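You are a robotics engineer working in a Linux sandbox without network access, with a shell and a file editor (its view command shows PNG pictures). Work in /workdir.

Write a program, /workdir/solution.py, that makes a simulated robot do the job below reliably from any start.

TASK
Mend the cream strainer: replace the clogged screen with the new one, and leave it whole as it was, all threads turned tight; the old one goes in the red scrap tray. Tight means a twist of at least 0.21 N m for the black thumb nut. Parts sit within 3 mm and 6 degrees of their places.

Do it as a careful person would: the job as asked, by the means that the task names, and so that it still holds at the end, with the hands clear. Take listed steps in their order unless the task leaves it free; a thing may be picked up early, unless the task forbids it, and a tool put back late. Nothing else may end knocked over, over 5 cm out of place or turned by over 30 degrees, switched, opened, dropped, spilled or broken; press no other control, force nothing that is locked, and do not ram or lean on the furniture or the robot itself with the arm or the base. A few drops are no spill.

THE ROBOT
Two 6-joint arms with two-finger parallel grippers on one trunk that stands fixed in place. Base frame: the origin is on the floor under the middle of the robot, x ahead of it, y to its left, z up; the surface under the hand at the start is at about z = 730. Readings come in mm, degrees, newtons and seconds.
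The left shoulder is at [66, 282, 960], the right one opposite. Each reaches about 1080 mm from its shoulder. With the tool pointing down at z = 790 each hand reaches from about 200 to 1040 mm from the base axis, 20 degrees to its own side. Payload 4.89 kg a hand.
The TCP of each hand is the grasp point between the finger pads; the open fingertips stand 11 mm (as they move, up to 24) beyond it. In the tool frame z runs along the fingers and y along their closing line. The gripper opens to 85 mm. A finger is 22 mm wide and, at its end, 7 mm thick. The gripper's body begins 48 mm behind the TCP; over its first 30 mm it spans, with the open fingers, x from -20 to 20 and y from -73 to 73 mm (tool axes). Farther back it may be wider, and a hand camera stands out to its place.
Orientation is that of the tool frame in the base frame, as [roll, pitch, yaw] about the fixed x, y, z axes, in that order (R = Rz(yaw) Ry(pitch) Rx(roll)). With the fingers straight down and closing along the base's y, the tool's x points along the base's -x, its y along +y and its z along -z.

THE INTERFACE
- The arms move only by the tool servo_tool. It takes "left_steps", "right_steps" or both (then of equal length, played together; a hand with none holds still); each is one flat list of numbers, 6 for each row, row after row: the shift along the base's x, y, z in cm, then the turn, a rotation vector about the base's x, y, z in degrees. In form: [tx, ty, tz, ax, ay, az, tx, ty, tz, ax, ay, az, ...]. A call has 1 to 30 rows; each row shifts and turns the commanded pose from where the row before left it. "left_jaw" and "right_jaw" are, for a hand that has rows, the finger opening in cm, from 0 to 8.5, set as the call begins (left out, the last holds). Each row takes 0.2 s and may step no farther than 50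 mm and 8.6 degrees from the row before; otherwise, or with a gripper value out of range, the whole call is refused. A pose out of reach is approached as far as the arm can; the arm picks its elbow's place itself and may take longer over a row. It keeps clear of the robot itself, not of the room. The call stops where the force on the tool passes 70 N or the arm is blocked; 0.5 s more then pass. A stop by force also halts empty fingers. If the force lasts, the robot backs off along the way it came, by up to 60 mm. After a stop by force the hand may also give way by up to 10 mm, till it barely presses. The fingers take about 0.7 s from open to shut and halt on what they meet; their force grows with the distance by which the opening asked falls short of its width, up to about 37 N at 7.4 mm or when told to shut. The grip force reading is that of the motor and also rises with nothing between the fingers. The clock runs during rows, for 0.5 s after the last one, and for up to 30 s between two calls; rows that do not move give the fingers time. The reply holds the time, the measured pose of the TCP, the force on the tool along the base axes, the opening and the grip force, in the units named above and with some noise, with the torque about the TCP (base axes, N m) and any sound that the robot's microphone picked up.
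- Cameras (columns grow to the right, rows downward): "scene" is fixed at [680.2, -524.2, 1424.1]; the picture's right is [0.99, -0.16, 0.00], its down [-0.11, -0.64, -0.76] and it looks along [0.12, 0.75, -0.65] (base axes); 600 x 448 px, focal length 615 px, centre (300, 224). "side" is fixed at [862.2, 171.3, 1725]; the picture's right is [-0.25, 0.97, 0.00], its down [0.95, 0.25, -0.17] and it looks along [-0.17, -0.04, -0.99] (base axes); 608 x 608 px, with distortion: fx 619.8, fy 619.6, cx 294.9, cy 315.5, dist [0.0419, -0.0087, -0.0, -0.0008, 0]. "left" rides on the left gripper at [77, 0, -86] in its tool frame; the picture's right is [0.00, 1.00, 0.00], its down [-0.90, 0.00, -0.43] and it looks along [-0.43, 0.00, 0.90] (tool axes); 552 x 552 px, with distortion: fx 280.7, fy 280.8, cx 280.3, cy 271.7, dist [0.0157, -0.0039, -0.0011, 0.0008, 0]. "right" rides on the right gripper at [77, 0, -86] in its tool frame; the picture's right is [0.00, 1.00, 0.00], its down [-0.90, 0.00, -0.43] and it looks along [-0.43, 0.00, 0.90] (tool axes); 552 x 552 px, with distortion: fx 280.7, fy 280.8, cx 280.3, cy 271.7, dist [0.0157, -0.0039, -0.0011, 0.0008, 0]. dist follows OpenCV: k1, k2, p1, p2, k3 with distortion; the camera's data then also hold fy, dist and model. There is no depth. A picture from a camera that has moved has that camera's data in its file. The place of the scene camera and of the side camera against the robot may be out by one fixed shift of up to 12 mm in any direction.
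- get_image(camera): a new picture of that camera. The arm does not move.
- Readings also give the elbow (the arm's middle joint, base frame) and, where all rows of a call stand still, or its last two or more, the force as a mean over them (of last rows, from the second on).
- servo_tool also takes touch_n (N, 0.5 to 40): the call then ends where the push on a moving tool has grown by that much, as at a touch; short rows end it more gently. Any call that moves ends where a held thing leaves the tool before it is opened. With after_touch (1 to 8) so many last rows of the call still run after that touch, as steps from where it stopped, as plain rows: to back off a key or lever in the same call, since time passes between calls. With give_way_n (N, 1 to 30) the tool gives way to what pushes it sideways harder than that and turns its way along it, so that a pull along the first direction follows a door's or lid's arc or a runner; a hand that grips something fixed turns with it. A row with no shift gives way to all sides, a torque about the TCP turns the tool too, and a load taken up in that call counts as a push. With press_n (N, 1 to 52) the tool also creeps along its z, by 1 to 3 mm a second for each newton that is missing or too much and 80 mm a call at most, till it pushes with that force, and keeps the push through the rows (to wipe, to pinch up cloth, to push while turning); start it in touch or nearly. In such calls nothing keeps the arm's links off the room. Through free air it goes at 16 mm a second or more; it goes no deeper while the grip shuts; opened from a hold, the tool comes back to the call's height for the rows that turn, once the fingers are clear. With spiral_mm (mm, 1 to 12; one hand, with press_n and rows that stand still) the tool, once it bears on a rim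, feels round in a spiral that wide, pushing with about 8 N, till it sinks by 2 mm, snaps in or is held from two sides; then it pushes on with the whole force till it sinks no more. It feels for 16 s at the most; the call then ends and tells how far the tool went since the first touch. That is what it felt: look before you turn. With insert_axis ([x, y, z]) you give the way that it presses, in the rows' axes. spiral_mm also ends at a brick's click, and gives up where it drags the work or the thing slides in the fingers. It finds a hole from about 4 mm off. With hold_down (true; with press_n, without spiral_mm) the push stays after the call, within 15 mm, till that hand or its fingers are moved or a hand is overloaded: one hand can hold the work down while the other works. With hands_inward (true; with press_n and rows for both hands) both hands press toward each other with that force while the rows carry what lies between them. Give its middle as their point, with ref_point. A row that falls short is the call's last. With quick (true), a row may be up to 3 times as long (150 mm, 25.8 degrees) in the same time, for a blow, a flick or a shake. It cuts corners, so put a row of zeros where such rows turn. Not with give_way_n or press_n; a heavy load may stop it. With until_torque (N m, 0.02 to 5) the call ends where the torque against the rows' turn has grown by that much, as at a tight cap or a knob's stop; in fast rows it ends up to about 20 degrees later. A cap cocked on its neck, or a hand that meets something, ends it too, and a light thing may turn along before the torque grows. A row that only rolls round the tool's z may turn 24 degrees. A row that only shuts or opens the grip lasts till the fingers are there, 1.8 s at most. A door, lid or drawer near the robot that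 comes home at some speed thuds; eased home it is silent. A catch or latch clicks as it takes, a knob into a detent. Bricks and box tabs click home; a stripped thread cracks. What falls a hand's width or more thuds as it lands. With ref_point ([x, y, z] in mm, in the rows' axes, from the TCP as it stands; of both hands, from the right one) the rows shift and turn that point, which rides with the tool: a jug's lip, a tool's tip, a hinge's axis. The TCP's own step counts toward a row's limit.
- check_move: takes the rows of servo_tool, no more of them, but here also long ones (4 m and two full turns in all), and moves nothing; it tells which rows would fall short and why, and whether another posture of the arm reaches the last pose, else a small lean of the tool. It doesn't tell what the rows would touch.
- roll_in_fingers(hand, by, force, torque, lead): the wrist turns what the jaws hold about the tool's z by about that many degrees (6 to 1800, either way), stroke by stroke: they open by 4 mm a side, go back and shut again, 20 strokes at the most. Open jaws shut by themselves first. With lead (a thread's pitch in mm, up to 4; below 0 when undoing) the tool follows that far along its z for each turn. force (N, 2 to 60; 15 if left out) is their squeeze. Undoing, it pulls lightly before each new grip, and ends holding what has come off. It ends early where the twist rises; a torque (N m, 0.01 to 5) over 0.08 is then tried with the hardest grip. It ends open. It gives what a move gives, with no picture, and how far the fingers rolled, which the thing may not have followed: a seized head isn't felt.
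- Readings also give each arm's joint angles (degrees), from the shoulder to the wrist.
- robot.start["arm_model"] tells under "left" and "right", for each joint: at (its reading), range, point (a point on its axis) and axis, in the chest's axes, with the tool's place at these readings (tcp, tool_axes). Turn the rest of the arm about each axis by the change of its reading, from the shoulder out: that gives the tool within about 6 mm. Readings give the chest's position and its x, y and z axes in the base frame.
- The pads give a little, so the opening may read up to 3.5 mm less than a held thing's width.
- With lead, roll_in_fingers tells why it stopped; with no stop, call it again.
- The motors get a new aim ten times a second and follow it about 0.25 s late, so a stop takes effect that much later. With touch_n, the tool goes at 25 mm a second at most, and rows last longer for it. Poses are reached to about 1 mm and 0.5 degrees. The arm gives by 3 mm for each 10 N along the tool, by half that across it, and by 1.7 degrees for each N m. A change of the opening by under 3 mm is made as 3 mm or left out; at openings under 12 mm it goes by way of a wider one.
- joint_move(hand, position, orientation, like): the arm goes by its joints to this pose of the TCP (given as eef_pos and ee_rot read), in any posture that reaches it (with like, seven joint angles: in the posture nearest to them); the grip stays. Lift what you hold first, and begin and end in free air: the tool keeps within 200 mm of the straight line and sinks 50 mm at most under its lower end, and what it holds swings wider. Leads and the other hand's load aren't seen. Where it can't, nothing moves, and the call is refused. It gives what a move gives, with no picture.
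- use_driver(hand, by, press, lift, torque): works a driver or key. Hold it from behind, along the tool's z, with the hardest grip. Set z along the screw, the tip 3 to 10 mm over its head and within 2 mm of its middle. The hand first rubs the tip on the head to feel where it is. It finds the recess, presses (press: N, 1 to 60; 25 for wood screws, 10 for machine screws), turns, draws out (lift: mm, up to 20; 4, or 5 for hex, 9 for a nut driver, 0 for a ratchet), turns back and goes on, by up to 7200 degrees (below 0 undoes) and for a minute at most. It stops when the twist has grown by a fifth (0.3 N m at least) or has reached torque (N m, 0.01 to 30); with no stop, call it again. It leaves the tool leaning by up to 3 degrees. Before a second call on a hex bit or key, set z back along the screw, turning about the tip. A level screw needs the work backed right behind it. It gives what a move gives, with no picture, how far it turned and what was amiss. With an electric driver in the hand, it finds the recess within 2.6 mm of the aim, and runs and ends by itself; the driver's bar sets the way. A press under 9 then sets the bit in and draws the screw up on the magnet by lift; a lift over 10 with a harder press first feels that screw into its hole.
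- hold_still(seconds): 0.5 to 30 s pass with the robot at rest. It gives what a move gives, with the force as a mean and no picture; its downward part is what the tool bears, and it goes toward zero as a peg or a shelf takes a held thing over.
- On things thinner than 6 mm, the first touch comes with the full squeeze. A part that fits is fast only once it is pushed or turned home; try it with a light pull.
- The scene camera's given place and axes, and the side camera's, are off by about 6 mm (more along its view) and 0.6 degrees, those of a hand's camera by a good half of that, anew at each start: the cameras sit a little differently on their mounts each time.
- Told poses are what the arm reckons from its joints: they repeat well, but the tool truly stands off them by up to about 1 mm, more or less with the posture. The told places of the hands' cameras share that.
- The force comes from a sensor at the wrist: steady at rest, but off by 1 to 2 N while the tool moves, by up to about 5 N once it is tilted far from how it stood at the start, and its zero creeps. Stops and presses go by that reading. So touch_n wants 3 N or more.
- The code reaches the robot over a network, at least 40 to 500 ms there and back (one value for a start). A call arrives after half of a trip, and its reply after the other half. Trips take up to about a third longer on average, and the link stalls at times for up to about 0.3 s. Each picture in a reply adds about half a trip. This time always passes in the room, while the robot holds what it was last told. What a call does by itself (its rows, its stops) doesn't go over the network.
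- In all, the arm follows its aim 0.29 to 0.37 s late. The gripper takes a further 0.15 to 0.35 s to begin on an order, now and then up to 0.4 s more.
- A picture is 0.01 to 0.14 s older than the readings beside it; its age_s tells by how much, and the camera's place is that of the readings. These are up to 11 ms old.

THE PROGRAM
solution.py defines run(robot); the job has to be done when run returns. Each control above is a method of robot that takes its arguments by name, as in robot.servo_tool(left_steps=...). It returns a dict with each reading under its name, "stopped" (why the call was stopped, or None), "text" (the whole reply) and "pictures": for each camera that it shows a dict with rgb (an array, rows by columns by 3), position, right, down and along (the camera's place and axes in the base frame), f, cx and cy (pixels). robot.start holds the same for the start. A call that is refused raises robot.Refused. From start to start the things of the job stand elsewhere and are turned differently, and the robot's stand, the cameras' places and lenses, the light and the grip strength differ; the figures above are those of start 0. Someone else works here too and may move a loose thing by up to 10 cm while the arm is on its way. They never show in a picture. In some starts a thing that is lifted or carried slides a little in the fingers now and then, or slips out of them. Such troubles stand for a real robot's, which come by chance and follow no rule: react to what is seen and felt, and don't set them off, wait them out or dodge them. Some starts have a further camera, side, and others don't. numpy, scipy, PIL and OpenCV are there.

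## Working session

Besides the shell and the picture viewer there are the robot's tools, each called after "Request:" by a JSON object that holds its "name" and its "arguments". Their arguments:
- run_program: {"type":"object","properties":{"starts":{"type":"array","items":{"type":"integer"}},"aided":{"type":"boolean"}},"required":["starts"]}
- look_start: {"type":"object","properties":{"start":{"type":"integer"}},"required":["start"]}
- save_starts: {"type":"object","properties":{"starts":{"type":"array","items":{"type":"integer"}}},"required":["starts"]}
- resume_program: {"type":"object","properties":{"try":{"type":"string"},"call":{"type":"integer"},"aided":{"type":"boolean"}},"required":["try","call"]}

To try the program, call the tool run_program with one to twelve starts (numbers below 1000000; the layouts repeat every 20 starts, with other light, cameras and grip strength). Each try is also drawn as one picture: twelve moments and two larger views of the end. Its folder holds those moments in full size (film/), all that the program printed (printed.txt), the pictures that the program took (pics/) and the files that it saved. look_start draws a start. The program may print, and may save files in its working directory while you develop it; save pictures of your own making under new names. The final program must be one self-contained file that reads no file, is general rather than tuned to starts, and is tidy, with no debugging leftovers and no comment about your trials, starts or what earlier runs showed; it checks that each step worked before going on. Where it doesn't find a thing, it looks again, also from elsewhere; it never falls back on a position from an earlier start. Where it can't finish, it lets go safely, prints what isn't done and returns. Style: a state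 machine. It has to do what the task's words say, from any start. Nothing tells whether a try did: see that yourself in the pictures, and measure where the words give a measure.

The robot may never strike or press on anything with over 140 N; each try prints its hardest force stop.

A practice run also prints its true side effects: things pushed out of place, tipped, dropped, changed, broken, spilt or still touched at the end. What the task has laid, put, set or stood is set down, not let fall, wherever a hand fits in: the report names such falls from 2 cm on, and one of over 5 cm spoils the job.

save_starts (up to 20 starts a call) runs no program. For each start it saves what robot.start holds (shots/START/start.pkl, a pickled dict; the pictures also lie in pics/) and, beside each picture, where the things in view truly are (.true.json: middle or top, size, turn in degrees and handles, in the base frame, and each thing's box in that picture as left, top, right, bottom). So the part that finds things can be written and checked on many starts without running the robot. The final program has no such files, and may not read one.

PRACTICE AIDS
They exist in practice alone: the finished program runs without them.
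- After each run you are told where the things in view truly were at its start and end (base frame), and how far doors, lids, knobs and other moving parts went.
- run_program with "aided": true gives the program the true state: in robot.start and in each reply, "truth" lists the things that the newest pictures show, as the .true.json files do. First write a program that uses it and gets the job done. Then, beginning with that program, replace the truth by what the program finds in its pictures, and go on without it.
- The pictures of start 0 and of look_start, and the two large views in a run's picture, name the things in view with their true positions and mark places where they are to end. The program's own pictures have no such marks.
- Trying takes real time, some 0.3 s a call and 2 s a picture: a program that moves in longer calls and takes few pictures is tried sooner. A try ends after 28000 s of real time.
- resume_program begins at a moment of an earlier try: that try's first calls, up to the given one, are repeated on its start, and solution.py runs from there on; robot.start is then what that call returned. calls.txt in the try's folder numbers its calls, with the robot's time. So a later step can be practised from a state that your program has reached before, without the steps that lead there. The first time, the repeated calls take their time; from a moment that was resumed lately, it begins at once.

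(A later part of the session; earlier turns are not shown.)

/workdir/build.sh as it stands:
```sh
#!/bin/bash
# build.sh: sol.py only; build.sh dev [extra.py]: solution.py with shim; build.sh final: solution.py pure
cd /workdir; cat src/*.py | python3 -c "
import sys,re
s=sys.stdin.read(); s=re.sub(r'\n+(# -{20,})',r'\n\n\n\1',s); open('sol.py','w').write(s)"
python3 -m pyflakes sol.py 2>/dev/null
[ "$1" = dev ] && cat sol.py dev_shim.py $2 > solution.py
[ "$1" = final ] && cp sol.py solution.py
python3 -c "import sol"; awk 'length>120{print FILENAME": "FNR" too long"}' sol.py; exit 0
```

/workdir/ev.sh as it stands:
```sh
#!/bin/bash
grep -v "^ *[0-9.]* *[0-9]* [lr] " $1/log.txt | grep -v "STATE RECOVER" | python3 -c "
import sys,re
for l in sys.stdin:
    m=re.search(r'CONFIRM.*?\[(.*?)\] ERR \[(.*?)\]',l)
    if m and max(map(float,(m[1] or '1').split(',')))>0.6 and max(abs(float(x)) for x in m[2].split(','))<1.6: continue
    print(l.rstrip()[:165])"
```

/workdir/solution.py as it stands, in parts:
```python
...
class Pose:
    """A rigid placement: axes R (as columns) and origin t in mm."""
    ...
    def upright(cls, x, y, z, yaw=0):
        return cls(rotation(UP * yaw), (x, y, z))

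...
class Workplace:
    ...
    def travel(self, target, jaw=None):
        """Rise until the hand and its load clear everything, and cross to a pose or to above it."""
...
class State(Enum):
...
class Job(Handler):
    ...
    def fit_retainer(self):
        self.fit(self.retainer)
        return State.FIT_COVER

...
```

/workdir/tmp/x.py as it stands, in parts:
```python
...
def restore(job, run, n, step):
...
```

```bash
cd /workdir; ./ev.sh runs/031_start54 | cut -c1-140 | head -30; grep -n "96[0-9]\.[0-9] s" runs/028_start48/calls.txt; ls runs | tail -4
```

```text
   0.0 STATE FIT_RETAINER
   0.0 GRASP retainer lean 45 w 37 cost 1 rights True
 932.9 CONFIRM 2 retainer [0.66, 0.66] ERR [-1.2, -3.2, -0.7] tilt 178/180 yaw -0.5/-101.0
 963.3 DOWN [-0.5, -0.4, -3.8]
 975.2 PICK [3, 4, 5] retainer 0.82 [0.39, 0.39] [812.0, 96.0, 741.0] ERR [-0.3, -0.2, 0.1] tilt 0/0 yaw -0.1/-61.0
1002.8 SIGHT 9 retainer [0.58] in_hand [-0.1, 0.0, 38.2] ERR [0.0, 0.8, -0.5] tilt 0/0 yaw -0.1/-61.0
1007.3 HOME retainer -0.1
1008.7 STATE FIT_COVER
1030.4 SIGHT 14 cover [0.75] in_hand [0.7, 0.0, 34.8] ERR [0.1, 0.8, -0.4] tilt 0/0 yaw 89.6/-90.0
1038.7 HOME cover 0.1
1039.9 STATE FIT_NUTS
1066.8 SIGHT 19 first thumb nut [0.77] in_hand [-0.6, -0.0, 41.6] ERR [0.1, 0.7, -2.3] tilt 0/0 yaw 124.6/5.0
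1070.9 HOME first thumb nut 3.0
1166.5 TWIST fast True Mz -0.13 grip 42.7 9/53.0
1196.8 SIGHT 23 second thumb nut [0.68] in_hand [-0.1, 0.0, 39.9] ERR [0.8, 0.4, -0.3] tilt 0/0 yaw -48.3/-169.0
1201.1 HOME second thumb nut 0.6
1281.3 TWIST fast True Mz -0.11 grip 42.7 -169.0
1282.8 STATE TIGHTEN_NUTS
1307.8 TWIST borne 0.35 /177.0
1315.1 TWIST borne 0.53 /170.0
1341.9 TWIST borne 0.49 7/38.0
1347.6 TWIST borne 0.57 7/35.0
1347.6 STATE INSPECT
306:306 961.2 s servo_tool
307:307 961.7 s get_image
308:308 965.7 s servo_tool
309:309 966.1 s get_image
028_start54
028_start57
030_start54
031_start54
```

```bash
cd /workdir && cat > x6.py <<'E'
START = 48
def DEV(job):
    restore(job, '028_start48', 86, State.FIT_RETAINER)
    job.retainer.pose = Pose.upright(938.3, 250.2, job.z, 0)
    job.fit_retainer(); job.travel(job.hand.rest)
E
cat rs.py x6.py > tmp/x.py && ./build.sh dev tmp/x.py && tail -1 solution.py
```

```text
    job.fit_retainer(); job.travel(job.hand.rest)
```

Request:
{"name": "resume_program", "arguments": {"try": "028_start48", "call": 309, "aided": true}}

```text
start 48: the program ran to its end; ended at 1010 s after 19 calls; force stops 0; side effects: cs clogged was dropped, not set down; picture: runs/032_start48/film.png
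truly, at the start (base frame, mm): new screen middle [734.0, 221.0, 765.0], turned -48.0 degrees; strainer cover middle [700.0, -45.0, 825.0], turned -90.0 degrees; black thumb nut middle [700.0, 13.0, 832.0], turned -90.0 degrees; black thumb nut middle [700.0, -103.0, 832.0], turned -90.0 degrees; scrap top [672.0, -188.0, 734.0], turned 177.0 degrees; brown eye shadow middle [677.0, 304.0, 734.0], turned -90.0 degrees; blue eye shadow middle [615.0, 304.0, 734.0], turned -90.0 degrees; green eye shadow middle [739.0, 304.0, 734.0], turned -90.0 degrees; cream eye shadow middle [677.0, 361.0, 734.0], turned -90.0 degrees; grey eye shadow middle [615.0, 361.0, 734.0], turned -90.0 degrees; orange eye shadow middle [739.0, 361.0, 734.0], turned -90.0 degrees; pink mould sleeve middle [650.0, -430.0, 752.0], turned -90.0 degrees; blue mould sleeve middle [700.0, -430.0, 752.0], turned -90.0 degrees; dial thermometer middle [749.0, -481.0, 763.0], turned -90.0 degrees; blue mould sleeve middle [650.0, -480.0, 752.0], turned -90.0 degrees; black eye shadow middle [677.0, 418.0, 734.0], turned -90.0 degrees
truly, at the end (base frame, mm): new screen middle [700.0, -45.0, 787.0], turned 16.0 degrees; screen retainer middle [700.0, -45.0, 826.0], turned -121.0 degrees; strainer cover middle [622.0, 121.0, 747.0], turned -101.0 degrees; black thumb nut middle [595.0, -41.0, 748.0], turned 179.0 degrees; black thumb nut middle [799.0, 8.0, 748.0], turned -77.0 degrees; clogged screen middle [671.0, -165.0, 769.0], turned -89.0 degrees; scrap top [672.0, -188.0, 734.0], turned 177.0 degrees; filling plate middle [565.0, -463.0, 737.0], turned -90.0 degrees; pink mould sleeve middle [650.0, -430.0, 752.0], turned -90.0 degrees; gold eye shadow middle [615.0, 418.0, 734.0],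 turned -90.0 degrees; blue mould sleeve middle [650.0, -480.0, 752.0], turned -90.0 degrees; pink eye shadow middle [615.0, 475.0, 734.0], turned -90.0 degrees; grey eye shadow middle [615.0, 361.0, 734.0], turned -90.0 degrees; pink mould sleeve middle [650.0, -530.0, 752.0], turned -90.0 degrees; blue eye shadow middle [615.0, 304.0, 734.0], turned -90.0 degrees; blue mould sleeve middle [700.0, -430.0, 752.0], turned -90.0 degrees
sim 1009.4 real 71 pics 5
```

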